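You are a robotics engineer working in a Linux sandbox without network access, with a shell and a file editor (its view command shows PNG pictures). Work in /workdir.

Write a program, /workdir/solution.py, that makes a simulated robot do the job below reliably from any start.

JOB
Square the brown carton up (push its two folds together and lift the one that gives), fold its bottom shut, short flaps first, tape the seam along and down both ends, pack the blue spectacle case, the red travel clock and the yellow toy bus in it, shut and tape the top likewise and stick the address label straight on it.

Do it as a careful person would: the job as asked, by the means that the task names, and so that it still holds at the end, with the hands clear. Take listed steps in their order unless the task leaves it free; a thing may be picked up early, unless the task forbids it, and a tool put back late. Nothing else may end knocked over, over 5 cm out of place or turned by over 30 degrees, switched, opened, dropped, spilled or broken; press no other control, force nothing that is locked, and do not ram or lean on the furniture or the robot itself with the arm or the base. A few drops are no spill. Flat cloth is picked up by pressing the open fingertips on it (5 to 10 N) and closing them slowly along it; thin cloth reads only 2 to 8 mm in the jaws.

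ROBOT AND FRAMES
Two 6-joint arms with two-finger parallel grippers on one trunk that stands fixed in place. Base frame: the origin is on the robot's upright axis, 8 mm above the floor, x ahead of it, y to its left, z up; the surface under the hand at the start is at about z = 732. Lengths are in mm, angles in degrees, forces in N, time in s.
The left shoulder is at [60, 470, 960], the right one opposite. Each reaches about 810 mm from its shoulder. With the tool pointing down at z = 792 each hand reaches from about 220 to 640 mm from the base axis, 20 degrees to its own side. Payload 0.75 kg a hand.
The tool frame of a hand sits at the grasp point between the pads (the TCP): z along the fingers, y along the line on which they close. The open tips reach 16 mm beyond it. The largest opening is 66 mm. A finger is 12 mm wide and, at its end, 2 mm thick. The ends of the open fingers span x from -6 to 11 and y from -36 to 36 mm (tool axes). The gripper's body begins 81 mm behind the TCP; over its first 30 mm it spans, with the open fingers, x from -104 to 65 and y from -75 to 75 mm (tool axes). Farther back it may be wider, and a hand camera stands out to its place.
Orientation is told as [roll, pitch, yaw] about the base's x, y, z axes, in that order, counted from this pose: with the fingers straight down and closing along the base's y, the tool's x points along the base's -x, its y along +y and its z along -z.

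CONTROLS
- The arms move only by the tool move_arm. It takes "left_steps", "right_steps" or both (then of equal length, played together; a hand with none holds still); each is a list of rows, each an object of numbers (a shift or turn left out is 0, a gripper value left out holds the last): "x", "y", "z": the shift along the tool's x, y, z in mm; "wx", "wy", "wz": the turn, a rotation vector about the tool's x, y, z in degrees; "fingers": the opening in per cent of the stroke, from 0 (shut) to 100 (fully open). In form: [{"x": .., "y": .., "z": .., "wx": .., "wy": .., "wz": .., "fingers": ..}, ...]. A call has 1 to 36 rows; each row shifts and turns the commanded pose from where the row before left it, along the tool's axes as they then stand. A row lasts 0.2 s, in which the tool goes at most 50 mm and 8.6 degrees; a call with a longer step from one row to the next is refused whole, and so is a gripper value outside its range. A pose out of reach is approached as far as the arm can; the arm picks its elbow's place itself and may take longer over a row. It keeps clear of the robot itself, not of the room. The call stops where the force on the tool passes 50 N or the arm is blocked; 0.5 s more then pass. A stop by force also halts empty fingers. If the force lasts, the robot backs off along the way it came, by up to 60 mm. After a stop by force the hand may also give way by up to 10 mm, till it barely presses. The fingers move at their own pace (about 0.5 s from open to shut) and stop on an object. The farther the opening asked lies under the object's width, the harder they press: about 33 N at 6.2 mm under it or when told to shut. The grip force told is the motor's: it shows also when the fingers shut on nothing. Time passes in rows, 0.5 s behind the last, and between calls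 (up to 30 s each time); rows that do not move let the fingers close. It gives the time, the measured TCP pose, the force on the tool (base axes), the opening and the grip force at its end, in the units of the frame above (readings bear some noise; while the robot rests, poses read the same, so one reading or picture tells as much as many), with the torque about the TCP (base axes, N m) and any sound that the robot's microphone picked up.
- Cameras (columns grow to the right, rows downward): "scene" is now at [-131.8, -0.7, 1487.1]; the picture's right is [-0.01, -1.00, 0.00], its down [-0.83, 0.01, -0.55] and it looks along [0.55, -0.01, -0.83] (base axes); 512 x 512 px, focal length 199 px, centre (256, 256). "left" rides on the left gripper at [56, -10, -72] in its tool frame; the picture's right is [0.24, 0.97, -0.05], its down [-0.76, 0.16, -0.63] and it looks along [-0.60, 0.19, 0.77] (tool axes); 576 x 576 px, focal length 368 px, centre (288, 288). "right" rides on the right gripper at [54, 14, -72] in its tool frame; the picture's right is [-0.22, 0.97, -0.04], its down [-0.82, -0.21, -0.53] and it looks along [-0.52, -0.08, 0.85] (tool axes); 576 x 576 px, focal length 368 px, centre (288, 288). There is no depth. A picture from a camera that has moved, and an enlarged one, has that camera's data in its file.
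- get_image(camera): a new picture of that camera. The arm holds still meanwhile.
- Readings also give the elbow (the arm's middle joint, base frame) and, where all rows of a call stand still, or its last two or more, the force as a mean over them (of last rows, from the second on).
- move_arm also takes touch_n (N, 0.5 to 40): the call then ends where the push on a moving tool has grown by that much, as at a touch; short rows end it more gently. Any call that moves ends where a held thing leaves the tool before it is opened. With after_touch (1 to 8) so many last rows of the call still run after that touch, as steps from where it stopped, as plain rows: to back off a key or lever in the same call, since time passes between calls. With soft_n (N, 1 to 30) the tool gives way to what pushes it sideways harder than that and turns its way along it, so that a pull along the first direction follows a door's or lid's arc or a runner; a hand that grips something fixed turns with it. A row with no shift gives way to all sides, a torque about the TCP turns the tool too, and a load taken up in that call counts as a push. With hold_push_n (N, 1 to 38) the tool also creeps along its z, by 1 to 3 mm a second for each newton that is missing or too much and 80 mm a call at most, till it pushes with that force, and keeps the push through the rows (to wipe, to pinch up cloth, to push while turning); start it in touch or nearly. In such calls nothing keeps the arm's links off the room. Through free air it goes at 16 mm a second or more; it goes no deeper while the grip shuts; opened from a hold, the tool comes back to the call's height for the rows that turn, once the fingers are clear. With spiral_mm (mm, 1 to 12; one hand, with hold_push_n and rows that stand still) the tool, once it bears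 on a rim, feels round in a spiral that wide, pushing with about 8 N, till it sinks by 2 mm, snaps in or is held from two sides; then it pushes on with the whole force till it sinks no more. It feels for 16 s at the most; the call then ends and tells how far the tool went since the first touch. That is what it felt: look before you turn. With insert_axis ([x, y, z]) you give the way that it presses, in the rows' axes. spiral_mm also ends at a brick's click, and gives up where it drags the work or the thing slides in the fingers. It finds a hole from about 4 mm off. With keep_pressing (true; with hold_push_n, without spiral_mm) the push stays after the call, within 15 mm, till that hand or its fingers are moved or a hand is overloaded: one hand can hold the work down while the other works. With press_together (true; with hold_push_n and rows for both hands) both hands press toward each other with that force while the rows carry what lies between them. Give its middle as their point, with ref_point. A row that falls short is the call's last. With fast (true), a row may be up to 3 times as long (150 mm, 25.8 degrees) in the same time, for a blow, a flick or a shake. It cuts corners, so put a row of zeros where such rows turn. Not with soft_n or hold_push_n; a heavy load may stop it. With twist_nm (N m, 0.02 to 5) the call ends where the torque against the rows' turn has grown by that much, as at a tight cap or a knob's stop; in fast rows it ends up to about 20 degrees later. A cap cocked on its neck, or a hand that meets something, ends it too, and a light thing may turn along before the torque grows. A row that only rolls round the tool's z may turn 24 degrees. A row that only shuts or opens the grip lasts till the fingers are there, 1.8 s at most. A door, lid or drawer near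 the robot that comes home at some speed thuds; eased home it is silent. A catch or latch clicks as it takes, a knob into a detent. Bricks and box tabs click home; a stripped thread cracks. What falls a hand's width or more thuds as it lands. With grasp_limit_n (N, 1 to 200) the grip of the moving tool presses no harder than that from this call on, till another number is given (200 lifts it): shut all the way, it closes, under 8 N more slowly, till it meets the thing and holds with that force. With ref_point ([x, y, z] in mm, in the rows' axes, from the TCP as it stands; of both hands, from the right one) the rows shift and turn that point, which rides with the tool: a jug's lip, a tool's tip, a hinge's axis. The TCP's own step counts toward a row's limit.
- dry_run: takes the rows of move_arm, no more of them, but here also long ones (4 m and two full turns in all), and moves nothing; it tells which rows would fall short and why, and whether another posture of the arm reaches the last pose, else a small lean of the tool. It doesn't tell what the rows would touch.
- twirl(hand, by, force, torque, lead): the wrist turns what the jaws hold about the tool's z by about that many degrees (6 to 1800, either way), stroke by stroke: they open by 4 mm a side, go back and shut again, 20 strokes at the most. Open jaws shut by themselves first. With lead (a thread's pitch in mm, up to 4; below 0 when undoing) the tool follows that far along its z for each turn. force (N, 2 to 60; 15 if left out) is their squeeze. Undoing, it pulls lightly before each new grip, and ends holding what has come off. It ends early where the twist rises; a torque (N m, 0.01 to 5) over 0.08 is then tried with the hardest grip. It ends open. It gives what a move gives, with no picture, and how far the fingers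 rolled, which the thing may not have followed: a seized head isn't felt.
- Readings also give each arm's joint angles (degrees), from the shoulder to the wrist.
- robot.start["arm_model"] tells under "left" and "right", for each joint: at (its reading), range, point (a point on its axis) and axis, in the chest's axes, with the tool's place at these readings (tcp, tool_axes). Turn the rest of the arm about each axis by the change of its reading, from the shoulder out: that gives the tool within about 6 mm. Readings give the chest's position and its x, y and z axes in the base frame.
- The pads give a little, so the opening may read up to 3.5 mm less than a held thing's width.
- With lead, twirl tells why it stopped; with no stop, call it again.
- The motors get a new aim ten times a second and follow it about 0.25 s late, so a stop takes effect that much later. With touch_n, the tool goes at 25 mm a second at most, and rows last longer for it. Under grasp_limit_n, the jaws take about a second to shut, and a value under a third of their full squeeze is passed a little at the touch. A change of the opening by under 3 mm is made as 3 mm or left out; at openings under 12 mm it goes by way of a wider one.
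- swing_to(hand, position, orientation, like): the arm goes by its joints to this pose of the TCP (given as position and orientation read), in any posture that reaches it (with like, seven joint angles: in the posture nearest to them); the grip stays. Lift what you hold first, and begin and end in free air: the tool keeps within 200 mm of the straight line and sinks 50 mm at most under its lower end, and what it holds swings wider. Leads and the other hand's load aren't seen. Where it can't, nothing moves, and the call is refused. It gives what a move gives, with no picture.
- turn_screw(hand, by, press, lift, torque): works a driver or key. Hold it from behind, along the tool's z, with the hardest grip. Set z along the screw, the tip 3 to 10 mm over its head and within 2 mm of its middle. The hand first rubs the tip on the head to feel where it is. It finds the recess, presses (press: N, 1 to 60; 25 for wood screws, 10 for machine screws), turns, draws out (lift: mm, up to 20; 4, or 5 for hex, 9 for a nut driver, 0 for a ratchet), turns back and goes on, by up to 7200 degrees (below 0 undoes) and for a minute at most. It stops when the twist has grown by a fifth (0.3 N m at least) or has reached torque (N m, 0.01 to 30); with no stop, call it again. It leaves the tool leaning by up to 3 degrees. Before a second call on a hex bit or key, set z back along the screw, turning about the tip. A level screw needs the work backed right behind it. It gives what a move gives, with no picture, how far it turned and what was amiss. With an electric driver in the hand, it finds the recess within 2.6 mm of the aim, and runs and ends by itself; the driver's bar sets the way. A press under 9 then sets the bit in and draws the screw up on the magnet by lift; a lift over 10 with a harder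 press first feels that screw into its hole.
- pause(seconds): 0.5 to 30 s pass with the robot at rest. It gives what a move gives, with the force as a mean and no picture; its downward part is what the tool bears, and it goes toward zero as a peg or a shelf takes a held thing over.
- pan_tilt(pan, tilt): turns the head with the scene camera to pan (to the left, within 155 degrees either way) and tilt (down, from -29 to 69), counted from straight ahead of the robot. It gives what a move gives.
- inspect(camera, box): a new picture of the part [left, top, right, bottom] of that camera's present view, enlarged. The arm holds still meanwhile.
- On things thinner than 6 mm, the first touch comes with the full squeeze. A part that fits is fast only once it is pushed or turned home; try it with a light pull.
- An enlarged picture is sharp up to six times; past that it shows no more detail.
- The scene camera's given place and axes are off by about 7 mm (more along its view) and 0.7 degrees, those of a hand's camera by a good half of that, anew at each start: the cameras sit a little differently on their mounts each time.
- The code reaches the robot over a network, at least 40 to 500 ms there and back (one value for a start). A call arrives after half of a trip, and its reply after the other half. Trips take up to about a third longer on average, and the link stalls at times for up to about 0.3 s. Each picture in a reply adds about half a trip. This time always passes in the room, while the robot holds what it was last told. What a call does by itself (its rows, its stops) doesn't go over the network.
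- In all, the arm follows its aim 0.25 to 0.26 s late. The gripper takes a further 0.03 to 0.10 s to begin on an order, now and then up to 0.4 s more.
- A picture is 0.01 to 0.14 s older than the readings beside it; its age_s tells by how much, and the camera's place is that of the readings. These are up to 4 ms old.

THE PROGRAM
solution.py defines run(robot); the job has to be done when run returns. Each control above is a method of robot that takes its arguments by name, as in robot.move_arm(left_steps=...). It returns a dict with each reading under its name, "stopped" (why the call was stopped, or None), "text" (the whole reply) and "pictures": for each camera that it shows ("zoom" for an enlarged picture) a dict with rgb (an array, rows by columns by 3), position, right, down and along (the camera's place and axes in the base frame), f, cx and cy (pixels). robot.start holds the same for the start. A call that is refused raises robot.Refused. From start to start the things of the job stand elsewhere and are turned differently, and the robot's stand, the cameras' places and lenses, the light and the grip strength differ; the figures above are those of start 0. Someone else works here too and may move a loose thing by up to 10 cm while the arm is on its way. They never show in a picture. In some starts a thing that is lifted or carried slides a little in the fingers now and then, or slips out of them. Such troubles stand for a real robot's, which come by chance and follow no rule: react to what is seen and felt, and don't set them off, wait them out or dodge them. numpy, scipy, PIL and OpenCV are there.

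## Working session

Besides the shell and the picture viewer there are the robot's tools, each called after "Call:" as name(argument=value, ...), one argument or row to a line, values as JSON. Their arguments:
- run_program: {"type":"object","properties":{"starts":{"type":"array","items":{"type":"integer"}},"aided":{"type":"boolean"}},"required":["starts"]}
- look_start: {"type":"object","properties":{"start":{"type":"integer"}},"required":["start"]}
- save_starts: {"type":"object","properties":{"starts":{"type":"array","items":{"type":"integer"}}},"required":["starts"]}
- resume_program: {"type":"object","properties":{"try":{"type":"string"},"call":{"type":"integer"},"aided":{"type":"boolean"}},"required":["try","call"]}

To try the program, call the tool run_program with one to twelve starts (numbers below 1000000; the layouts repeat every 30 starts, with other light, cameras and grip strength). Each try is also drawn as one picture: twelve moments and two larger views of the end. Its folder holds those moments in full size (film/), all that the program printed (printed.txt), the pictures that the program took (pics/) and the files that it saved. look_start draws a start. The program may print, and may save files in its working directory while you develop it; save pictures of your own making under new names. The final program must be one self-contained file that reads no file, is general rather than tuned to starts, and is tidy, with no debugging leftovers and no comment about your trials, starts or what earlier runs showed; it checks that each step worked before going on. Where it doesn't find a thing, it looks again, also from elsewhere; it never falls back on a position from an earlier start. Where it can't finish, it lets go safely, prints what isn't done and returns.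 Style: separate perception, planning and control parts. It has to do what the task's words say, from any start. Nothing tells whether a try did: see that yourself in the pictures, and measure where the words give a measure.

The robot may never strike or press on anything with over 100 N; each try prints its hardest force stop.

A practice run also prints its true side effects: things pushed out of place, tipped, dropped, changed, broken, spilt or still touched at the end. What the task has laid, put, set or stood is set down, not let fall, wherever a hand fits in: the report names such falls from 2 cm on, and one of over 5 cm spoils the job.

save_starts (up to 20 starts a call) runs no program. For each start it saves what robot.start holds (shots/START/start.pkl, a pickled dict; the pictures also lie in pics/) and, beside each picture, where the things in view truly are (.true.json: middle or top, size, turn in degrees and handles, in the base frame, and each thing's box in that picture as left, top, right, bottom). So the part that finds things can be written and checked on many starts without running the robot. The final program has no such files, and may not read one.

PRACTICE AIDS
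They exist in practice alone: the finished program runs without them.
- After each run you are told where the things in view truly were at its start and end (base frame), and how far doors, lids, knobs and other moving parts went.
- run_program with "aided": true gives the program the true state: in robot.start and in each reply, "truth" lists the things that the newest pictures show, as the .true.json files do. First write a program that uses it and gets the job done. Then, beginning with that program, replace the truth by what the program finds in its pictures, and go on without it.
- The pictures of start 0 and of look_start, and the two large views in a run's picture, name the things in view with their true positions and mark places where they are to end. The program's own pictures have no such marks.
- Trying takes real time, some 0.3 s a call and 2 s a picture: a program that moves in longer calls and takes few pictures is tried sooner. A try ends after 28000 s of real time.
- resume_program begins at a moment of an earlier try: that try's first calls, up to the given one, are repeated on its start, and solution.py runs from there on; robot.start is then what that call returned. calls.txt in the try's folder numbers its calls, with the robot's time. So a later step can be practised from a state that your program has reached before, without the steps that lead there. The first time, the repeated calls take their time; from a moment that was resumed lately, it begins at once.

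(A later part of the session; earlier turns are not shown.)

```bash
cd /workdir && python3 dev/mont.py 4 400 runs/042*/a1r.png runs/042*/a2r.png runs/042*/a4r.png runs/042*/a5.png runs/043*/b0.png runs/043*/b0r.png runs/043*/b3r.png runs/043*/b5r.png
```

```text
(no output)
```

View /workdir/tmp/m.png

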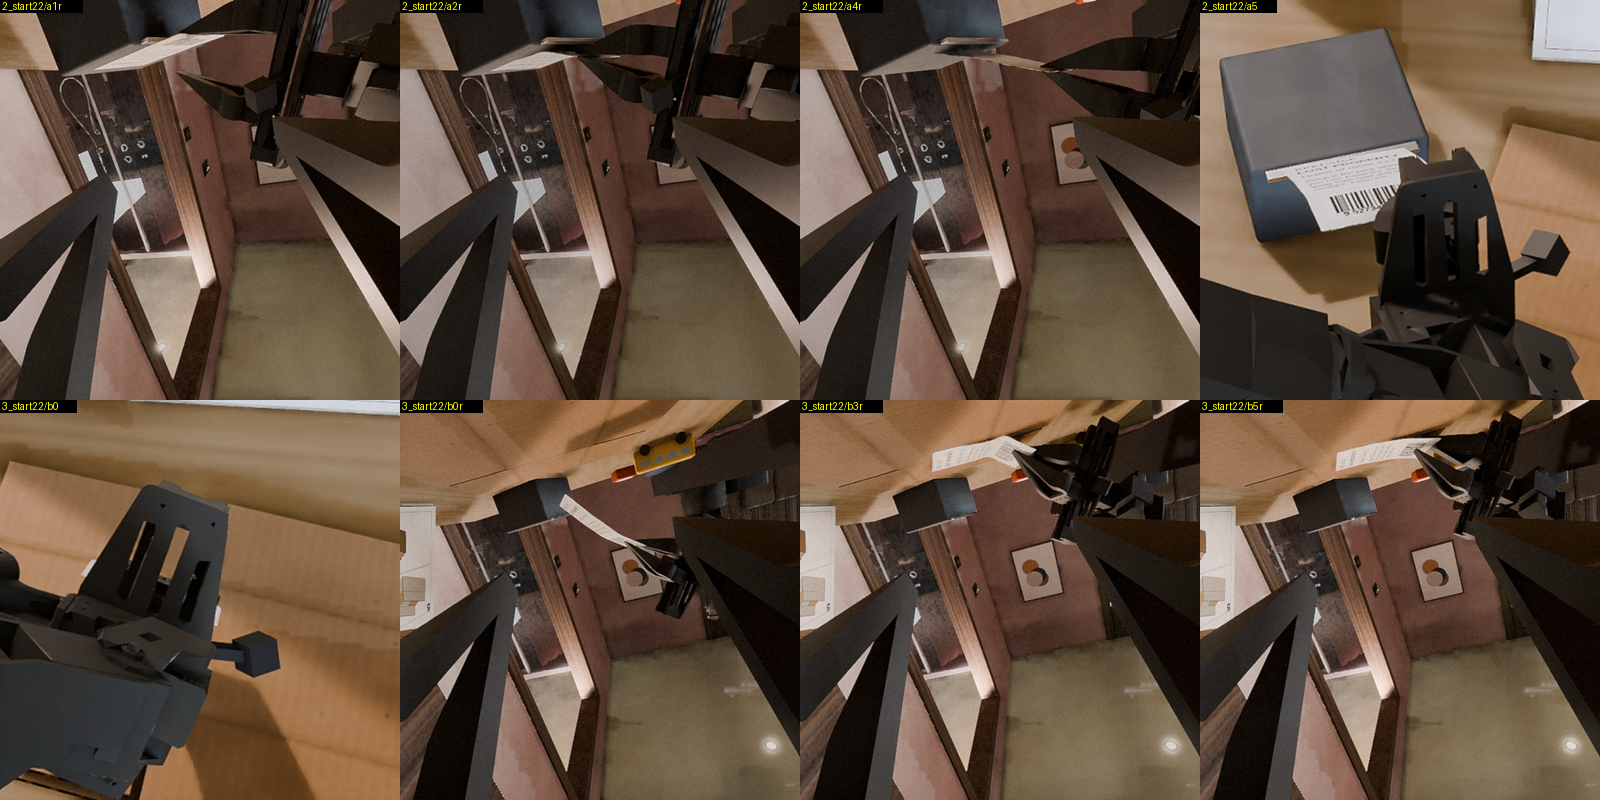

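```bash
cd /workdir/dev; cat > /workdir/tmp/t.py <<'E'
import sys,time; sys.path.insert(0,'/workdir/dev')
from m1 import *
def pts(w): return np.vstack([edge_points(p,5) for p in hand_solids(upright(0,0,0,0),w)])
for fl in (-22,-30):
  c=Carton.standing(upright(0,0,0,0),90,(fl,0,fl,0))
  sh=Blocks([p._replace(low=p.low-25*EY) for k,p in enumerate(c.panels()) if k%3<2])
  for kind,h,w,ys,z in ((CASE,9,55+8,(20,24,28),10),(CASE,14,55+8,(20,24,28),10),(BUS,17,37+8,(-28,-33,-38),12),(BUS,22,37+8,(-28,-33,-38),12),(CLOCK,6,66,(-4,),45)):
    P=pts(w)
    for y in ys:
        row=[]
        for cant in (0,8,12,16,20,24):
            g=[]
            for lean,x in ((18,3),(26,15)):
                ax=tool_axes(0,lean); tool=Pose(vec(x,y,z),rot_x(cant*np.sign(y)))@tip_pose(h*UP+9*ax[:,2]*(1,1,0),ax)
                gaps=sh.gaps(tool.at(P)); g.append(f'{gaps.min():.0f}{"fFrRbBlL"[gaps.argmin()]}')
            row.append(f'{cant}:'+'/'.join(g))
        print(fl,kind.name.split()[1],h,y,*row)
E
OMP_NUM_THREADS=1 python3 /workdir/tmp/t.py
```

```text
-22 case 9 20 0:-14B/-14B 8:-5B/-8B 12:-5f/-6F 16:-13F/-13F 20:-14f/-14f 24:-14f/-13f
-22 case 9 24 0:-14B/-14B 8:-9B/-11B 12:-2F/-4B 16:-10F/-10F 20:-14f/-14f 24:-14f/-14f
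-22 case 9 28 0:-14B/-14b 8:-13B/-14B 12:-4B/-8B 16:-6F/-6F 20:-14F/-14F 24:-14f/-14f
-22 case 14 20 0:-14B/-14B 8:-3B/-6B 12:-6F/-6F 16:-13F/-13F 20:-13f/-14f 24:-13f/-13f
-22 case 14 24 0:-14B/-14B 8:-6B/-10B 12:-2F/-2f 16:-10F/-10F 20:-14f/-14f 24:-14F/-14f
-22 case 14 28 0:-14B/-14B 8:-10B/-13B 12:-1b/-5B 16:-6F/-6F 20:-14F/-14F 24:-14f/-14f
-22 bus 17 -28 0:-14F/-14F 8:-8F/-11F 12:1F/-3F 16:-6B/-5B 20:-14B/-14B 24:-14B/-14b
-22 bus 17 -33 0:-14F/-13F 8:-12F/-14F 12:-3F/-7F 16:-1B/-1B 20:-10B/-10B 24:-14B/-14B
-22 bus 17 -38 0:-14f/-14f 8:-14F/-14F 12:-8F/-12F 16:1F/-3F 20:-5B/-5B 24:-14B/-14B
-22 bus 22 -28 0:-14F/-14F 8:-5F/-9F 12:2b/0F 16:-6B/-5B 20:-14B/-14B 24:-14B/-14B
-22 bus 22 -33 0:-14F/-13F 8:-10F/-13F 12:-1F/-4F 16:-1B/-1B 20:-9B/-9B 24:-14B/-14B
-22 bus 22 -38 0:-14f/-14f 8:-14F/-14F 12:-5F/-9F 16:3B/-0F 20:-5B/-5B 24:-14B/-14B
-22 clock 6 -4 0:5F/2F 8:-4B/-5B 12:-11B/-12B 16:-14B/-14B 20:-14B/-14B 24:-14B/-14B
-30 case 9 20 0:-14B/-13B 8:-3B/-7B 12:-5f/-5f 16:-12f/-12f 20:-14F/-14f 24:-14f/-13f
-30 case 9 24 0:-14B/-14B 8:-6B/-10B 12:-2F/-2B 16:-9F/-9F 20:-14f/-14f 24:-14f/-14f
-30 case 9 28 0:-14B/-14B 8:-10B/-14B 12:-2b/-6B 16:-6F/-5F 20:-13F/-13F 24:-14f/-14f
-30 case 14 20 0:-14B/-14B 8:0B/-4B 12:-6f/-5f 16:-12F/-12F 20:-13F/-14f 24:-14F/-14F
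-30 case 14 24 0:-14B/-14B 8:-3B/-7B 12:-2f/-2f 16:-9F/-8F 20:-14f/-14f 24:-13F/-14f
-30 case 14 28 0:-14B/-14b 8:-7B/-11B 12:-1b/-3b 16:-6f/-5f 20:-13F/-13F 24:-14f/-14f
-30 bus 17 -28 0:-14F/-13F 8:-4F/-8F 12:2b/1F 16:-5b/-5B 20:-12B/-12B 24:-14b/-14b
-30 bus 17 -33 0:-14F/-14F 8:-8F/-12F 12:1F/-4F 16:-1B/-1B 20:-8B/-8B 24:-14b/-14b
-30 bus 17 -38 0:-14f/-14f 8:-13F/-14F 12:-4F/-8F 16:3b/1F 20:-4B/-4B 24:-13B/-13B
-30 bus 22 -28 0:-14F/-14F 8:-1F/-5F 12:2b/2b 16:-5b/-5B 20:-13B/-12B 24:-13B/-14b
-30 bus 22 -33 0:-14F/-14F 8:-5F/-9F 12:4f/-0F 16:-1b/-1B 20:-8B/-8B 24:-14b/-14b
-30 bus 22 -38 0:-14F/-14f 8:-10F/-14F 12:-1f/-5F 16:3b/3b 20:-4B/-4B 24:-13B/-13B
-30 clock 6 -4 0:6f/6f 8:0B/-2B 12:-8B/-10B 16:-14B/-14B 20:-14B/-14B 24:-14B/-14B
```

```bash
cd /workdir; ls runs/001*/ runs/002*/ runs/051*/*.png | head -80
```

```text
runs/051_start29/film.png
runs/051_start29/p006_genexpr.png
runs/051_start29/p007_genexpr.png
runs/051_start29/p008_genexpr.png
runs/051_start29/p011_raw.png
runs/051_start29/p014_raw.png
runs/051_start29/p017_raw.png
runs/051_start29/p020_raw.png
runs/051_start29/p023_raw.png
runs/051_start29/p026_raw.png
runs/051_start29/p056_genexpr.png
runs/051_start29/p057_genexpr.png
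runs/051_start29/p058_genexpr.png
runs/051_start29/p059_look_at_carton.png
runs/051_start29/p064_look_at_carton.png
runs/051_start29/p067_look_at_carton.png
runs/051_start29/p081_look_at_carton.png
runs/051_start29/p085_look_at_carton.png
runs/051_start29/p095_look_at_carton.png
runs/051_start29/p098_look_at_carton.pngls: cannot access 'runs/001*/': No such file or directory
ls: cannot access 'runs/002*/': No such file or directory
```

```bash
cd /workdir; ls runs | head -12; ls runs/003*/ runs/004*/ | head -40; python3 - <<'E'
from PIL import Image
im=Image.open('/workdir/runs/055_start29/p161_look_at_gun.png').crop((0,100,400,400)).resize((800,600),Image.LANCZOS)
b=Image.open('/workdir/runs/051_start29/p058_genexpr.png').crop((0,0,280,210)).resize((800,600),Image.LANCZOS)
m=Image.new('RGB',(1600,600)); m.paste(im,(0,0)); m.paste(b,(800,0)); m.save('/workdir/tmp/m.png')
E
```

```text
003_start10
004_start10
005_start10
006_start10
007_start0
008_start2
009_start2
010_start2
011_start2
012_start2
013_start2
014_start2
runs/003_start10/:
a_scene.png
calls.txt
film
film.png
pics
printed.txt
solution.py

runs/004_start10/:
a.pkl
a.png
c0.pkl
c0.png
c1.pkl
c1.png
calls.txt
cart.pkl
cart.png
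f0.pkl
f0.png
f1.pkl
f1.png
f2.pkl
f2.png
feed.pkl
feed.png
film
film.png
g0.pkl
g0.png
g1.pkl
g1.png
g2.pkl
g2.png
g3.pkl
g3.png
g5.pkl
g5.png
gun.pkl
```

View /workdir/tmp/m.png

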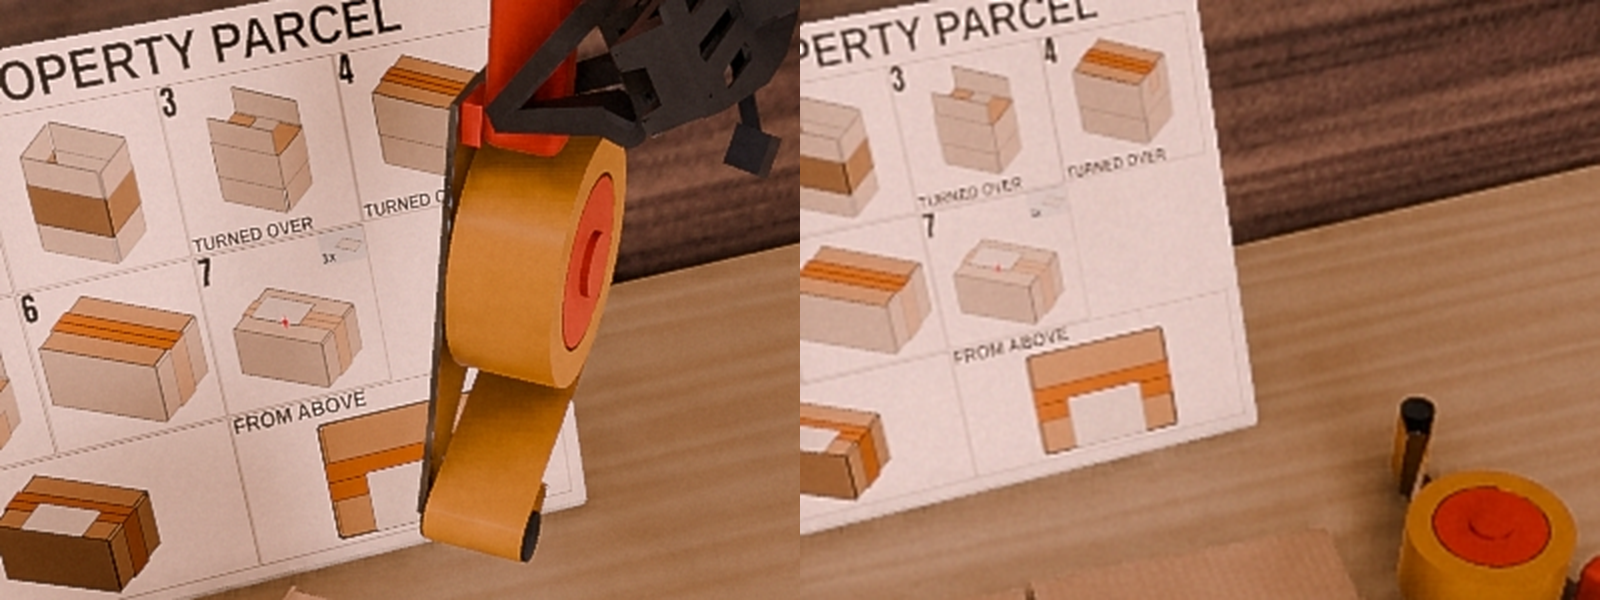

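```bash
cd /workdir
python3 - <<'E'
import sys; sys.path.insert(0,'/workdir/dev')
from sub import *
between('j_',"    def stroke(self","def over_short_flap",'''    def stroke(self, angles):
        """Spots and pushes that come down beside the flap and bend it through some angles.

        A flap that leans against the stroke is first carried upright by its edge."""
        leaning = max(-self.sense * self.rest, 0)
        out, low = 25 + FLAP * sin(leaning), FLAP * cos(leaning) - 26
        way = [((out, 70 if self.sense > 0 and leaning < 10 else 100), NO_PUSH), ((out, low), NO_PUSH),
               ((out - 12, low + 2), NO_PUSH), ((14, self.RADIUS), self.push(0))]
        return ([(self.hinge.at((0, -self.sense * beside, height)), push) for (beside, height), push in way]
                + [(self.spot(angle), self.push(angle)) for angle in angles])


''')
between('j_',"def over_long_flap","def plan_short_flaps",'''def over_long_flap(carton, side, leans, cants):
    """Tool axes that lean in from a hand's end of the carton, and a little from its side."""
    return [carton.base.R @ rot_x(-SIDES[side] * cant) @ tool_axes(90 - 90 * SIDES[side], lean)
            for lean, cant in around(leans, cants)]


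''')
sub('j_',"over_long_flap(carton, side, (12, 22))","over_long_flap(carton, side, (35, 40, 28), (12, 22))")
between('j_',"def plan_spreading","def pressing",'''def plan_spreading(carton, boxes):
    """The hands bend the long flaps outward, to make room for a hand between them."""
    def ways(side):
        flap = Flap(carton, LONG_FLAPS[side], -1)
        back = [(flap.spot(SPREAD + 8), NO_PUSH), (flap.hinge.at((0, 0, 100)), NO_PUSH)]
        for axes in over_long_flap(carton, side, (28, 32, 22), (8, 14)):
            yield [Goal(tip_pose(spot, axes), 0, push) for spot, push in flap.stroke((-25, -50, -72)) + back]

    return choose_ways(ways, boxes, 0)


''')
sub('j_',"PINCH_DEPTH = 27.0\n","PINCH_DEPTH = 27.0\nSPREAD = -38.0      # where the long flaps rest for packing\n")
open('/workdir/src/k_plan_pack.py','w').write('''# ======================================================================================
# Planning: packing and labelling
# ======================================================================================

# Each item's place across the carton and over the table, and the cant that lets the hand past the walls.
# The case and the bus lie side by side, the clock on both of them.
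PACKED = {CASE: (22, 9, 10), BUS: (-36, 12, -14), CLOCK: (-6, 46, 0)}
PACKING_LEANS = (22, 18, 27, 31)


def packed_pose(carton, thing, lean):
    """Where an item is set down. Along the carton it lies so that the leaning hand is midway between the ends."""
    y, z, cant = PACKED[thing.kind]
    x = min(1.9 * lean - 32, 10 if thing.kind is CLOCK else LENGTH / 2 - thing.size[0] / 2 - 9)
    return carton.base @ Pose(vec(x, y, z), rot_x(cant))


def packing_slack(carton, boxes, thing, lean):
    tool = packed_pose(carton, thing, lean) @ item_grasp(thing, lean)
    return Room('left', boxes).slack([tool, tool.shifted(190 * UP)])


def plan_packing(scene, thing):
    """The item, turned as the left hand is to take it, and the hand's lean."""
    room = Room('left', scene.boxes(but=[thing.kind]) + [scene.carton.box, scene.top(12)])

    def slacks(option):
        yield room.slack([option[0].pose @ item_grasp(*option)], 6)
        yield packing_slack(scene.carton, scene.fixtures(), *option)

    return best_of(((alike, lean) for lean in PACKING_LEANS for alike in thing.turns()), least(slacks))


LABEL_HELD = 17.0                   # how much of the label's free end is between the fingers
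LABEL_PLACE = vec(0, 20, BOARD)     # in the rim's frame


def plan_label(scene, carton, boxes):
    """The left hand's poses for taking the label off the feeder, and those for laying it on the carton."""
    label, free = scene.things[LABEL].pose.shifted(FEEDER_HEIGHT * UP), LABEL_LENGTH - LABEL_HELD
    top = carton.rim @ Pose(LABEL_PLACE, np.eye(3))
    at_feeder = Room('left', [box for box in boxes if box.pose is not scene.feeder.pose] + [carton.box, scene.top()], 30)

    def ways(turn, lean, roll):
        def poses(frame, shifts):
            axes = tool_axes(0, lean, roll) @ rot_y(turn)
            return [frame @ tip_pose((LABEL_HELD - LABEL_LENGTH / 2 + x, 0, z), axes) for x, z in shifts]

        arc = [(free * (1 - cos(angle)), free * sin(angle) + 2) for angle in (30, 20, 10, 0)]
        return poses(label, ((-40, 40), (-36, -1), (0, -1), (-10, 12), (-20, 75))), poses(top, [(arc[0][0], 100)] + arc)

    def slacks(option):
        yield at_feeder.slack(option[0])
        yield Room('left', boxes, 0).slack(option[1])

    return best_of((ways(*values) for values in around(either_way(45, 15), (65, 58), (90, -90))), least(slacks))


def plan_wiping(carton, boxes):
    """Tool axes with which both right fingertips reach along the label."""
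    room = Room('right', boxes, 36)
    spots = carton.rim.at(LABEL_PLACE + np.outer((-0.5, 0.5), LABEL_LENGTH * EX))
    return best_of((tool_axes(carton.base.yaw + 180 - turn, lean, roll) for turn, (lean, roll) in
                    around((0, 25), ((15, 180), (45, 0), (25, 180)))),
                   lambda axes: room.slack([tip_pose(spot, axes) for spot in spots]))


def filling_slacks(scene, carton, boxes):
    """What has to hold for the carton to be packed, shut and taped where it stands."""
    spread = carton._replace(flaps=vec(SPREAD, 0, SPREAD, 0))
    yield Blocks(boxes).gaps(spread.outline()).min() / 20
    yield best_of(PACKING_LEANS, lambda lean: packing_slack(carton, boxes, scene.things[CASE], lean)).slack
    yield plan_spreading(carton, boxes).slack
    yield from closing_slacks(scene, spread, boxes)


def labelling_slacks(scene, carton, boxes):
    yield scene.edge_distance(carton.box.corners()).min() / 20 - 0.2
    yield Blocks(boxes).gaps(carton.outline()).min() / 20
    yield plan_wiping(carton, boxes).slack
    yield plan_label(scene, carton, boxes).slack


''')
between('i_',"def grasps(thing","def plan_aside",'''def item_grasp(thing, lean, cant=0.0):
    """The tool's pose, in an item's frame, that takes it across its width."""
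    axes = rot_x(cant) @ tool_axes(0, lean)
    height = max({CASE: 11.0, BUS: 20.0, CLOCK: 6.0}[thing.kind], 3 + 35 * abs(sin(cant)) + 5 * abs(sin(lean)))
    return tip_pose(height * UP + 9 * axes[:, 2] * (1, 1, 0), axes)


''')
between('i_',"    grasp = best_of(grasps(thing","    if not grasp",'''    grasps = (thing.pose.inverse() @ alike.pose @ item_grasp(thing, *tilt)
              for tilt in around(either_way(40, 10), either_way(10, 10)) for alike in thing.turns())
    grasp = best_of(grasps, lambda grasp: room.slack([thing.pose @ grasp], 6))
''')
sub('i_',"        yield room.slack([place @ grasp.option])\n","""        yield room.slack([place @ grasp.option])
        yield max(room.slack([alike.pose @ item_grasp(thing, 25)]) for alike in thing._replace(pose=place).turns())
""")
sub('e_',"""        return self.box.corners().mean(0)
""","""        return self.box.corners().mean(0)

    def turns(self):
        \"\"\"An item in each of the frames in which it has the same shape.\"\"\"
        return [self._replace(pose=self.pose @ upright(0, 0, 0, turn))
                for turn in range(0, 360, 90 if self.kind is CLOCK else 180)]
""")
sub('d_',"""Soft masks of red, blue, warm, pale and dark, judged against the surroundings of a point.""","""Soft masks of some colours, judged against the surroundings of a point.""")
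sub('d_',"        self.blue =","        self.yellowness = level[..., 1] - level[..., 2]\n        self.blue =")
open('/workdir/src/g_scene.py','a').write('''    def _colours_in(self, frame, spots):
        """The colours in a new picture of the carton, and the pixels of some spots in one of its frames."""
        picture = self.view(self.carton.middle, 180)
        return Colours(picture, self.carton.middle), picture.project(frame.at(spots))

    def seam_is_taped(self):
        """Whether the tape's yellow stands out from the board all along the seam."""
        colours, pixels = self._colours_in(self.carton.rim, grid(steps(96, 6), (-46, -10, 10, 46), (BOARD,)))
        across = sample(colours.yellowness, pixels).reshape(-1, 4)
        log('tape', f0(100 * (across[:, 1:3].max(1) - across[:, ::3].min(1))))
        return (across[:, 1:3].max(1) - across[:, ::3].min(1)).min() > 0.18

    def is_packed(self, kind):
        """Whether an item's colour shows inside the open carton."""
        colours, pixels = self._colours_in(self.carton.base, grid(steps(100, 3), steps(66, 3), (50,)))
        yellowness = sample(colours.yellowness, pixels)
        shown = {CASE: sample(colours.blue, pixels) > 0.3, CLOCK: sample(colours.red, pixels) > 0.9,
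                 BUS: yellowness > np.median(yellowness) + 0.45}
        log('packed', [int(v.sum()) for v in shown.values()])
        return shown[kind].sum() > 40

    def look_at_label(self, guess):
        """The label on the carton's top, or None."""
        finder = Finder(self.view(guess.p, 180), guess.p)
        kind = Kind(LABEL.name, [LABEL.solids[0] * (1, 1, 0)], {'pale': LABEL.spots['pale'] * (1, 1, 0)},
                    guess.yaw + steps(40, 8), 0.7)
        label = finder.find(kind, area(guess.p, 60, 60, 5))
        log('label', label and (f1(guess.local(label.pose.p)), round(label.pose.yaw - guess.yaw, 1), round(label.score, 2)))
        return label


''')
s=open('/workdir/src/g_scene.py').read().replace("        return None\n\n\n    def _colours_in","        return None\n\n    def _colours_in"); open('/workdir/src/g_scene.py','w').write(s)

between('n_',"def persistent(step)","class Worker",'''def persistent(step):
    """Make a step begin anew after a mishap, a few times over."""
    @functools.wraps(step)
    def attempts(worker, *arguments):
        for tries_left in range(7, -1, -1):
            try:
                return step(worker, *arguments)
            except Mishap as mishap:
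                if not tries_left:
                    raise Trouble(str(mishap)) from None
                print(f'Once more, since {mishap}.')
                worker.back_off()
    return attempts


''')
sub('n_',"    def park(self, *sides):",'''    def back_off(self):
        """Raise the hands that are at the carton."""
        box = self.scene.carton.box
        for side, arm in reversed(self.arms.items()):
            lowest = arm.pose.at(arm.load.contact)
            if box.distance(lowest) < 25:
                self.rig.move(step=10, **{side: Goal()})
                self.withdraw(side, box.corners()[:, 2].max() + 40 - lowest[2])

    def park(self, *sides):''')
between('q_',"    @persistent\n    def stand_up",None,'''    @persistent
    def stand_up(self):
        """Lift the tube by a bottom flap and stand it on its head."""
        def slacks(site, boxes):
            yield plan_squeeze(site._replace(corner=90.0), boxes, 180).slack
            yield from closing_slacks(scene, site._replace(corner=90.0), boxes)
            yield plan_lift_by_flap(carton, site.base, boxes).slack

        scene, carton = self.scene, self.look_over(self.scene.carton)
        if not carton.lying:
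            return
        site = self.clear_site([carton._replace(base=base, lying=False) for base in sites(scene.table)], slacks)
        near, grasp, lifted, above, down = plan_lift_by_flap(carton, site.base, scene.boxes()).option
        self.travel('right', near, 50)
        self.check_unmoved(self.find_carton(carton).tube, carton.tube)
        self.rig.move(step=10, right=grasp)
        self.grasp('right', Carton, Load.held_by(down, [site.box], CARTON_WEIGHT), BOARD)
        self.rig.move(step=15, right=lifted)
        self.check_hold('right')
        self.travel('right', above)
        self.set_down('right', down, 21)
        self.release('right', 40)
        self.withdraw('right', 60)
        self.look_over(site, shear=20, bend=15)

    def squeeze(self, holds, force=0.0, off=0.0, step=14):
        if not self.rig.move(step=step, turn=5, **{side: [hold.goal(side, force, off) for hold in holds] for side in SIDES}):
            raise Mishap('the hands were stopped at the carton')

    def carry(self, site):
        """Take the standing carton between both hands and set it down on a site."""
        carton = self.scene.carton
        first, *between, last = plan_carrying(carton, site, self.scene.boxes()).option
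        for side in SIDES:
            self.travel(side, *first.raised(40).goal(side, off=18)[:2])
        self.check_unmoved(self.find_carton(carton, shear=0).base, carton.base)
        self.squeeze([first], off=18)
        self.squeeze([first], step=6)
        self.squeeze([first, first.raised(15)], SQUEEZE, step=5)
        self.squeeze(between, SQUEEZE)
        for height in range(15, -12, -5):
            self.squeeze([last.raised(height)], SQUEEZE, step=6)
            if max(arm.shortfall[2] for arm in self.arms.values()) < -3:
                break
        self.scene.carton = site
        self.squeeze([last.raised(height + 3)], step=6)
        self.squeeze([last, last.raised(60)], off=18)
        self.look_over(site, bend=0 if site.shut else 15)

    def bring_to_site(self, options, needs):
        """Have the carton stand at the first of some options at which needs(scene, carton, boxes) are met."""
        def slacks(site, boxes):
            if site is not carton:
                yield plan_squeeze(site, boxes, 0).slack
            yield from needs(self.scene, site, boxes)
            if site is not carton:
                yield 2 * plan_carrying(carton, site, boxes).slack

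        carton = self.scene.carton
        site = self.clear_site(options, slacks)
        if site is not carton:
            self.carry(site)

    def settle(self, needs):
        """The carton, after it has been carried elsewhere if some needs are not met where it stands."""
        for _ in range(4):
            carton = self.scene.carton
            if least(functools.partial(needs, self.scene, boxes=self.scene.boxes()))(carton) > 0:
                return carton
            self.bring_to_site([carton] + [carton._replace(base=base) for base in sites(self.scene.table)], needs)
        raise Trouble('the carton does not come to where it can be worked on')

    def bend_flaps(self, planner, needs, rests, pinches=None):
        """Carry out a stroke of both hands, whose last two goals lead away again; gives the angles of the flaps.

        `rests` tells at what angles it should leave which flaps."""
        carton = self.settle(needs)
        ways = planner(carton, self.scene.boxes()).option
        if not ways:
            raise Trouble('the flaps are out of reach')
        self.travel_both({side: way[0].pose for side, way in ways.items()}, 0)
        self.check_unmoved(self.find_carton(carton, shear=0).base, carton.base)
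        if self.rig.move(step=9, rest=2, **{side: way[:-2] for side, way in ways.items()}) and pinches:
            self.rig.grip(**pinches)
            self.rig.grip(left=WIDEST, right=WIDEST)
        self.rig.move(step=12, **{side: way[-2:] for side, way in ways.items()})
        flaps = vec(*[rests.get(k, angle) for k, angle in enumerate(carton.flaps)])
        return self.look_over(carton._replace(flaps=flaps, corner=89.0), bend=45).flaps[list(rests)]

    @persistent
    def fold_short_flaps(self):
        """Pinch each flap far past square, so that it stays down. Inside the packed carton the case limits that."""
        pinches = {'left': 19, 'right': 28 if self.scene.carton.under else 19}
        angles = self.bend_flaps(plan_short_flaps, closing_slacks, {LEFT: 90, RIGHT: 90}, pinches)
        if np.maximum(90 - angles, 0).sum() > 11:
            raise Mishap('the short flaps do not stay down')

    @persistent
    def fold_long_flaps(self):
        if self.bend_flaps(plan_long_flaps, closing_slacks, {FRONT: 48, BACK: 48}).min() < 36:
            raise Mishap('the long flaps do not stay in')

    @persistent
    def spread_flaps(self):
        if self.bend_flaps(plan_spreading, filling_slacks, {FRONT: SPREAD, BACK: SPREAD}).max() > SPREAD + 11:
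            raise Mishap('the long flaps do not stay apart')

    @persistent
    def turn_over(self):
        if not self.look_over(self.scene.carton).under:
            self.bring_to_site([Carton.standing(base, 90.0) for base in sites(self.scene.table)], filling_slacks)


''')
sub('j_',"class Squeeze(","SQUEEZE = 9.0\n\n\nclass Squeeze(")
open('/workdir/src/r_job.py','w').write('''class Taping(Folding):
    """Taping the seam with the gun in the right hand, while the left holds the carton."""

    gun_home = None     # where the gun lay when it was taken
    gun_grasps = ()     # the tool's pose in the gun's frame: as last seen, and as it was at first

    def take_gun(self, grasp):
        gun = self.scene.things[GUN]
        self.travel('right', (gun.pose @ grasp).shifted(70 * UP), 54)
        self.check_unmoved(self.find(GUN).pose, gun.pose)
        self.rig.move(step=8, right=gun.pose @ grasp)
        self.grasp('right', GUN, gun_load(grasp), 26)
        self.gun_home, self.gun_grasps = self.gun_home or gun, [grasp, grasp]
        self.shift({'right': 100 * UP}, step=20)
        self.check_hold('right')

    def lay_gun(self, place):
        """Put the gun down; False if the hand cannot get there."""
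        grasp = best_of(self.gun_grasps, lambda grasp: 3 * gun_slack(self.scene, place, grasp)).option
        if grasp:
            self.travel('right', (place @ grasp).shifted(50 * UP))
            self.set_down('right', place @ grasp, 11)
            self.release('right', 54)
            self.scene.things[GUN] = self.scene.things[GUN]._replace(pose=place)
            self.withdraw('right', 70)
        return bool(grasp)

    def move_gun(self, place):
        grasp = place and plan_gun_grasp(self.scene, [self.scene.things[GUN].pose, place], (20, 10, 0, 30, -10)).option
        if not grasp:
            raise Trouble('the tape gun is out of reach')
        self.take_gun(grasp)
        self.lay_gun(place)

    @persistent
    def wield_gun(self):
        """Hold the gun upright beside the carton and see how it sits in the jaws."""
        arm = self.arms['right']
        if 'right' not in self.held:
            self.park('right')
            grasp = plan_gun_grasp(self.scene, [self.find(GUN).pose], GUN_LEANS).option
            if not grasp:
                self.move_gun(plan_gun_rest(self.scene).option)
                raise Mishap('the tape gun had to be laid ready')
            self.take_gun(grasp)
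        grasp = self.gun_grasps[0]
        self.travel('right', BESIDE_RIGHT_END.goal(self.scene.carton, grasp).pose)
        gun = self.from_elsewhere(lambda: self.scene.look_at_gun(arm.pose @ grasp.inverse()))
        if not gun:
            raise Trouble('the tape gun is not to be seen in the hand')
        self.gun_grasps[0] = grasp = gun.inverse() @ arm.pose
        arm.load = gun_load(grasp)
        if taping_slack(self.scene.carton, self.scene.boxes(), grasp) <= 0:
            self.put_gun_down()
            raise Mishap('the tape gun has turned in the jaws')

    def put_gun_down(self):
        if 'right' in self.held and not self.lay_gun(self.gun_home.pose):
            rest = plan_gun_rest(self.scene).option
            if not (rest and self.lay_gun(rest)):
                raise Trouble('there is no place for the tape gun')

    @persistent
    def put_gun_back(self):
        self.put_gun_down()
        self.park('right')
        gun, home = self.find(GUN), self.gun_home
        if norm(gun.middle - home.middle) > 20 or gun.pose.gap(home.pose)[1] > 10:
            self.move_gun(home.pose)
            raise Mishap('the tape gun was not at its place')
        self.gun_home = None

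    def hold_down(self, planner):
        """Press on the long flaps with the left hand till they lie flat."""
        above, down = planner(self.scene.carton, self.scene.boxes()).option
        self.travel('left', above.pose, above.width)
        for more in (0, 6, 12):
            self.rig.move(step=8, rest=1, left=down._replace(push=down.push - more * UP))
            if abs(self.arms['left'].shortfall[2]) < 6:
                return
        raise Mishap('the long flaps do not lie flat')

    def roll_along(self, stretches):
        """Press the roller along each stretch; go over it again, and harder, if no tape is heard to come off."""
        carton, grasp = self.scene.carton, self.gun_grasps[0]
        for stretch in stretches:
            for force, tracks in ((6, stretch), (8, stretch[-2:])):
                self.rig.heard.clear()
                rolled = self.rig.move(step=8, turn=3, right=[track.goal(carton, grasp, force) for track in tracks])
                self.check_hold('right')
                if not rolled or norm(self.arms['right'].shortfall) > 22:
                    raise Mishap('the roller has left its way')
                if 'rip' in self.rig.heard:
                    break

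    @persistent
    def tape_seam(self):
        if least(functools.partial(closing_slacks, self.scene, boxes=self.scene.boxes()))(self.scene.carton) <= 0:
            self.put_gun_down()
        carton = self.settle(closing_slacks)
        self.wield_gun()
        self.travel('left', *plan_seam_hold(carton, self.scene.boxes()).option[0][:2])
        self.check_unmoved(self.find_carton(carton, ['left'], shear=0).base, carton.base)
        self.scene.carton, grasp = carton, self.gun_grasps[0]
        self.hold_down(plan_seam_hold)
        self.rig.move(step=12, right=[UP_AND_OVER[0][0].goal(carton, grasp, off=off) for off in (25, 5)])
        self.roll_along(UP_AND_OVER)
        self.scene.carton = carton = carton._replace(flaps=np.full(4, 90.0))
        self.shift({'left': 30 * UP}, step=10)
        self.hold_down(plan_side_hold)
        self.roll_along(ON_AND_DOWN)
        self.rig.move(step=10, right=[track.goal(carton, grasp) for track in AWAY])
        self.shift({'left': 30 * UP}, step=10)
        self.park('left')
        self.wield_gun()
        self.find_carton(carton, ['left'])
        if not self.scene.seam_is_taped():
            raise Mishap('the tape has gaps')


class Packing(Taping):
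    """Putting the items in, and the label on."""

    @persistent
    def pack_item(self, kind):
        scene = self.scene
        if self.scene.is_packed(kind):
            scene.taken.add(kind)
            return
        self.settle(filling_slacks)
        plan = plan_packing(scene, self.find(kind))
        if not plan:
            self.put_aside(kind)
            raise Mishap(f'the {kind.name} had to be laid ready')
        thing, lean = plan.option
        grasp = item_grasp(thing, lean)
        self.pick_up(thing, grasp)
        for _ in range(3):
            planned = scene.carton
            if packing_slack(planned, scene.fixtures(), thing, lean) <= 0:
                self.put_down(thing, thing.pose, grasp)
                raise Mishap('the carton has been moved out of reach')
            self.travel('left', (packed_pose(planned, thing, lean) @ grasp).shifted(195 * UP))
            if self.find_carton(planned, shear=0).base.gap(planned.base)[0] < 10 and not self.stood_back:
                break
        tool = packed_pose(planned, thing, lean) @ grasp
        self.rig.move(step=12, left=tool.shifted(30 * UP))
        self.check_hold('left')
        self.set_down('left', tool, 16)
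        self.release('left', min(self.arms['left'].width + 11, WIDEST))
        self.rig.move(step=10, left=[tool @ upright(0, 0, -35, 0), tool.shifted(190 * UP)])
        self.look_over(planned)
        if not scene.is_packed(kind):
            raise Mishap(f'the {kind.name} is not in the carton')
        scene.taken.add(kind)

    def pack(self):
        for kind in ITEMS:
            self.pack_item(kind)

    def wipe(self, carton, axes, places, height=0.0):
        """Lead the right fingertips along the label, pressing on it unless they are to be above it."""
        push = NO_PUSH if height else -7 * UP
        spots = [carton.rim.at(LABEL_PLACE + (x, 0, height)) for x in places]
        self.rig.move(step=8, right=[Goal(tip_pose(spot, axes), 36, push) for spot in spots])

    @persistent
    def take_label(self):
        self.look_over(self.scene.carton)
        self.find(LABEL)
        carton = self.settle(labelling_slacks)
        near, before, pinch, *lifted = plan_label(self.scene, carton, self.scene.boxes()).option[0]
        self.travel('left', near, 30)
        self.rig.move(step=6, left=[before, pinch])
        self.rig.grip(left=0)
        self.rig.move(step=6, left=lifted)

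    def stick_label(self):
        carton, boxes = self.scene.carton, self.scene.boxes()
        above, *arc = plan_label(self.scene, carton, boxes).option[1]
        axes = plan_wiping(carton, boxes).option
        self.arms['left'].load = Load([Box(upright(0, 0, 0, 0), vec(-45, -30, 0), vec(45, 30, 115))], 0.0, TIP, TIP)
        self.travel('left', above)
        self.arms['left'].load = NO_LOAD
        self.rig.move(step=5, left=arc)
        self.travel('right', tip_pose(carton.rim.at(LABEL_PLACE + (25, 0, 50)), axes), 36)
        self.wipe(carton, axes, [0], 8)
        self.wipe(carton, axes, (0, 48, -15))
        self.rig.grip(left=9)
        self.rig.move(step=6, left=[arc[-1].shifted(carton.base.R @ shift) for shift in ((-30, 0, 4), (-50, 0, 20), (-70, 0, 70))])
        self.wipe(carton, axes, (-52, 52, 0))
        self.wipe(carton, axes, [0], 60)
        carton = self.look_over(carton)
        self.scene.look_at_label(carton.rim @ Pose(LABEL_PLACE, np.eye(3)))


''')
sub('m_',"self.heard += re.findall(r'heard: (.*)', reply['text'])","self.heard += re.findall(r'\\w+', ' '.join(re.findall(r'heard: (.*)', reply['text'])))")
sub('n_','''        self.travel('left', (place @ grasp).shifted(30 * UP))
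        self.set_down('left', place @ grasp, 9)
        self.release('left', WIDEST)
        self.scene.things[kind] = thing._replace(pose=place)
        self.withdraw('left', 60)
        self.find(kind)
''','''        self.put_down(thing, place, grasp)
''')
sub('n_',"    def pull_nearer(",'''    def put_down(self, thing, place, grasp):
        self.travel('left', (place @ grasp).shifted(30 * UP))
        self.set_down('left', place @ grasp, 9)
        self.release('left', WIDEST)
        self.scene.things[thing.kind] = thing._replace(pose=place)
        self.withdraw('left', 60)
        self.find(thing.kind)

    def pull_nearer(''')
sub('n_',"""        self.travel('left', (thing.pose @ grasp).shifted(60 * UP), WIDEST)
""","""        self.scene.things[thing.kind] = thing
        self.travel('left', (thing.pose @ grasp).shifted(60 * UP), WIDEST)
""")
open('/workdir/src/y_main.py','w').write('''class Job(Packing):
    """The steps of the job in their order."""

    def shut_bottom(self):
        self.fold_short_flaps()
        self.fold_long_flaps()

    shut_top = shut_bottom

    def tape_bottom(self):
        self.tape_seam()
        self.put_gun_back()

    tape_top = tape_bottom

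    STEPS = [(name, '') for name in 'get_ready square_up stand_up shut_bottom tape_bottom turn_over spread_flaps pack '
                                    'shut_top tape_top take_label stick_label'.split()]
''')
open('/workdir/dev/stubs.py','w').write('''job.check_hold=lambda *a:True
sc.look_at_gun=lambda g:g
sc.seam_is_taped=lambda:True
sc.look_at_label=lambda g:Thing(LABEL,g,np.ones(3),1)
def _mk():
    done=set(); rel=job.release
    def release(side,w):
        if side=='left' and sc.carton.box.distance(job.arms['left'].tip)<0: done.add(job.held[side][0])
        rel(side,w)
    job.release=release; sc.is_packed=lambda k:k in done
_mk()
''')
E
cd dev; OMP_NUM_THREADS=1 python3 sim.py square_up: 29 -v 2>&1 | tail -30
```

```text
room [-78, -5, 11]
room [0, 0, 0]
== square_up [385, -30] -80
site [400, -125, -40]
== stand_up [400, -125] -40
== shut_bottom [400, -125] -40
== tape_bottom [400, -125] -40
site [380, -85, -52]
== turn_over [380, -85] -52
== spread_flaps [380, -85] -52
Once more, since the travel clock had to be pulled nearer.
Once more, since the travel clock had to be pulled nearer.
Once more, since the travel clock had to be laid ready.
== pack [380, -85] -52
== shut_top [380, -85] -52
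== tape_top [380, -85] -52
== take_label [380, -85] -52
== stick_label [380, -85] -52
29 8s sim782 [380, -85, -52]   HIT left bracket attempts>square_up>make_room>slide_flat_carton>drag; HIT right bracket attempts>square_up>make_room>slide_flat_carton>drag; HIT right bracket attempts>square_up>make_room>slide_flat_carton>drag>shift; HIT left feeder pack>attempts>pack_item>attempts>put_aside>pull_nearer>drag; HIT left label attempts>take_label>grip
```

```bash
cd /workdir/dev; cat upd.py; python3 upd.py; sed -i "s/f.name!='move')/f.name not in ('move','attempts'))/; s/traceback.extract_tb(e.__traceback__)\[1:\])/traceback.extract_tb(e.__traceback__)[1:] if f.name!='attempts')/" sim.py; sed -i "s/if g.min()<2: s.notes/if g.min()<2 and not (g.argmin()==2 and 'take_label' in s.where()): s.notes/" sim.py; time OMP_NUM_THREADS=1 python3 sim.py square_up: all 2>&1 | cut -c1-260
```

```text
"""update db.pkl from real get_ready checkpoints"""
from cp import *
DB=pickle.load(open('db.pkl','rb'))
for f in sorted(glob.glob('/workdir/runs/*/cp_get_ready.pkl')):
    run=f.split('/')[-2]; st=int(run.split('start')[1])%30
    if DB[st].get('real') or int(run[:3])<50: continue
    sc=load_job(run,'get_ready').scene; d=DB[st]; d['real']=run; d['z']=sc.table
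    for n in [n for n in d if n.isupper()]:
        t=sc.things[getattr(lib,n)]; d[n]=[*t.pose.p[:2],t.pose.yaw,t.stretch[0],t.stretch[2]]
    d['carton']=[*sc.carton.base.p[:2],sc.carton.base.yaw]
pickle.dump(DB,open('db.pkl','wb')); print('real',[s for s in DB if DB[s].get('real')])
real [16, 23, 29]
0 8s sim715 [400, -85, -46]   HIT left plate turn_over>bring_to_site>carry>travel; HIT left plate turn_over>bring_to_site>carry>squeeze
1 17s sim887 [340, -105, -52]  TROUBLE the tape gun has turned in the jaws @tape_bottom>tape_seam 
2 20s sim769 [440, -145, -40]   
3 24s sim829 [380, -205, -40]   
4 8s sim760 [400, -65, -40]   
5 10s sim794 [380, -165, -34]   
6 3s sim44 [405, 28, -77]  TROUBLE there is no room to work on the table @stand_up>clear_site>choose_place 
7 15s sim719 [420, -65, -46]   
8 10s sim83 [440, -145, -40]  TROUBLE there is no room to work on the table @shut_bottom>fold_short_flaps>bend_flaps>settle>bring_to_site>clear_site>choose_place 
9 13s sim328 [380, -165, -46]  TROUBLE there is no room to work on the table @turn_over>bring_to_site>clear_site>choose_place 
10 7s sim762 [380, -85, -40]   
11 15s sim804 [380, -85, -52]   
12 8s sim717 [400, -85, -46]   
13 14s sim799 [400, -85, -52]   
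14 9s sim720 [400, -65, -46]   
15 23s sim348 [380, -85, -28]  TROUBLE there is no room to work on the table @turn_over>bring_to_site>clear_site>choose_place HIT right plate square_up>make_room>slide_flat_carton>drag; HIT right feeder shut_bottom>fold_short_flaps>bend_flaps>settle>bring_to_s
16 9s sim560 [440, -65, -46]  TROUBLE the toy bus had to be laid ready @pack 
17 7s sim783 [400, -145, -40]   
18 19s sim864 [380, -85, -52]  TROUBLE there is no room to work on the table @take_label>settle>bring_to_site>clear_site>choose_place 
19 11s sim759 [400, -65, -40]   
20 3s sim67 [431, -74, -72]  TROUBLE there is no room to work on the table @stand_up>clear_site>choose_place 
21 7s sim330 [380, -165, -46]  TROUBLE there is no room to work on the table @turn_over>bring_to_site>clear_site>choose_place 
22 6s sim394 [360, -105, -46]  TROUBLE the spectacle case is out of reach @pack>pack_item>put_aside>pull_nearer HIT left bracket square_up>make_room>slide_flat_carton>drag; HIT right bracket square_up>make_room>slide_flat_carton>drag; HIT left bracket square_u
23 11s sim765 [400, -85, -52]   REACH left pack>pack_item>travel
24 12s sim147 [440, -145, -40]  TROUBLE there is no room to work on the table @shut_bottom>fold_short_flaps>bend_flaps>settle>bring_to_site>clear_site>choose_place 
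25 8s sim736 [380, -85, -46]   
26 0s sim0 [249, -23, -81]  TROUBLE there is no room to work on the table @square_up>make_room>plan_flat_place>choose_place 
27 10s sim824 [400, -145, -46]   REACH left pack>pack_item>pick_up; REACH left pack>pack_item>pick_up>shift; REACH left pack>pack_item>travel
28 15s sim730 [420, -65, -46]   
29 7s sim765 [380, -85, -46]   HIT left feeder pack>pack_item>put_aside>pull_nearer>drag
real	2m46.535s
user	5m26.171s
sys	0m0.149s
```

```bash
cd /workdir; python3 build.py :
```

```text
(no output)
```

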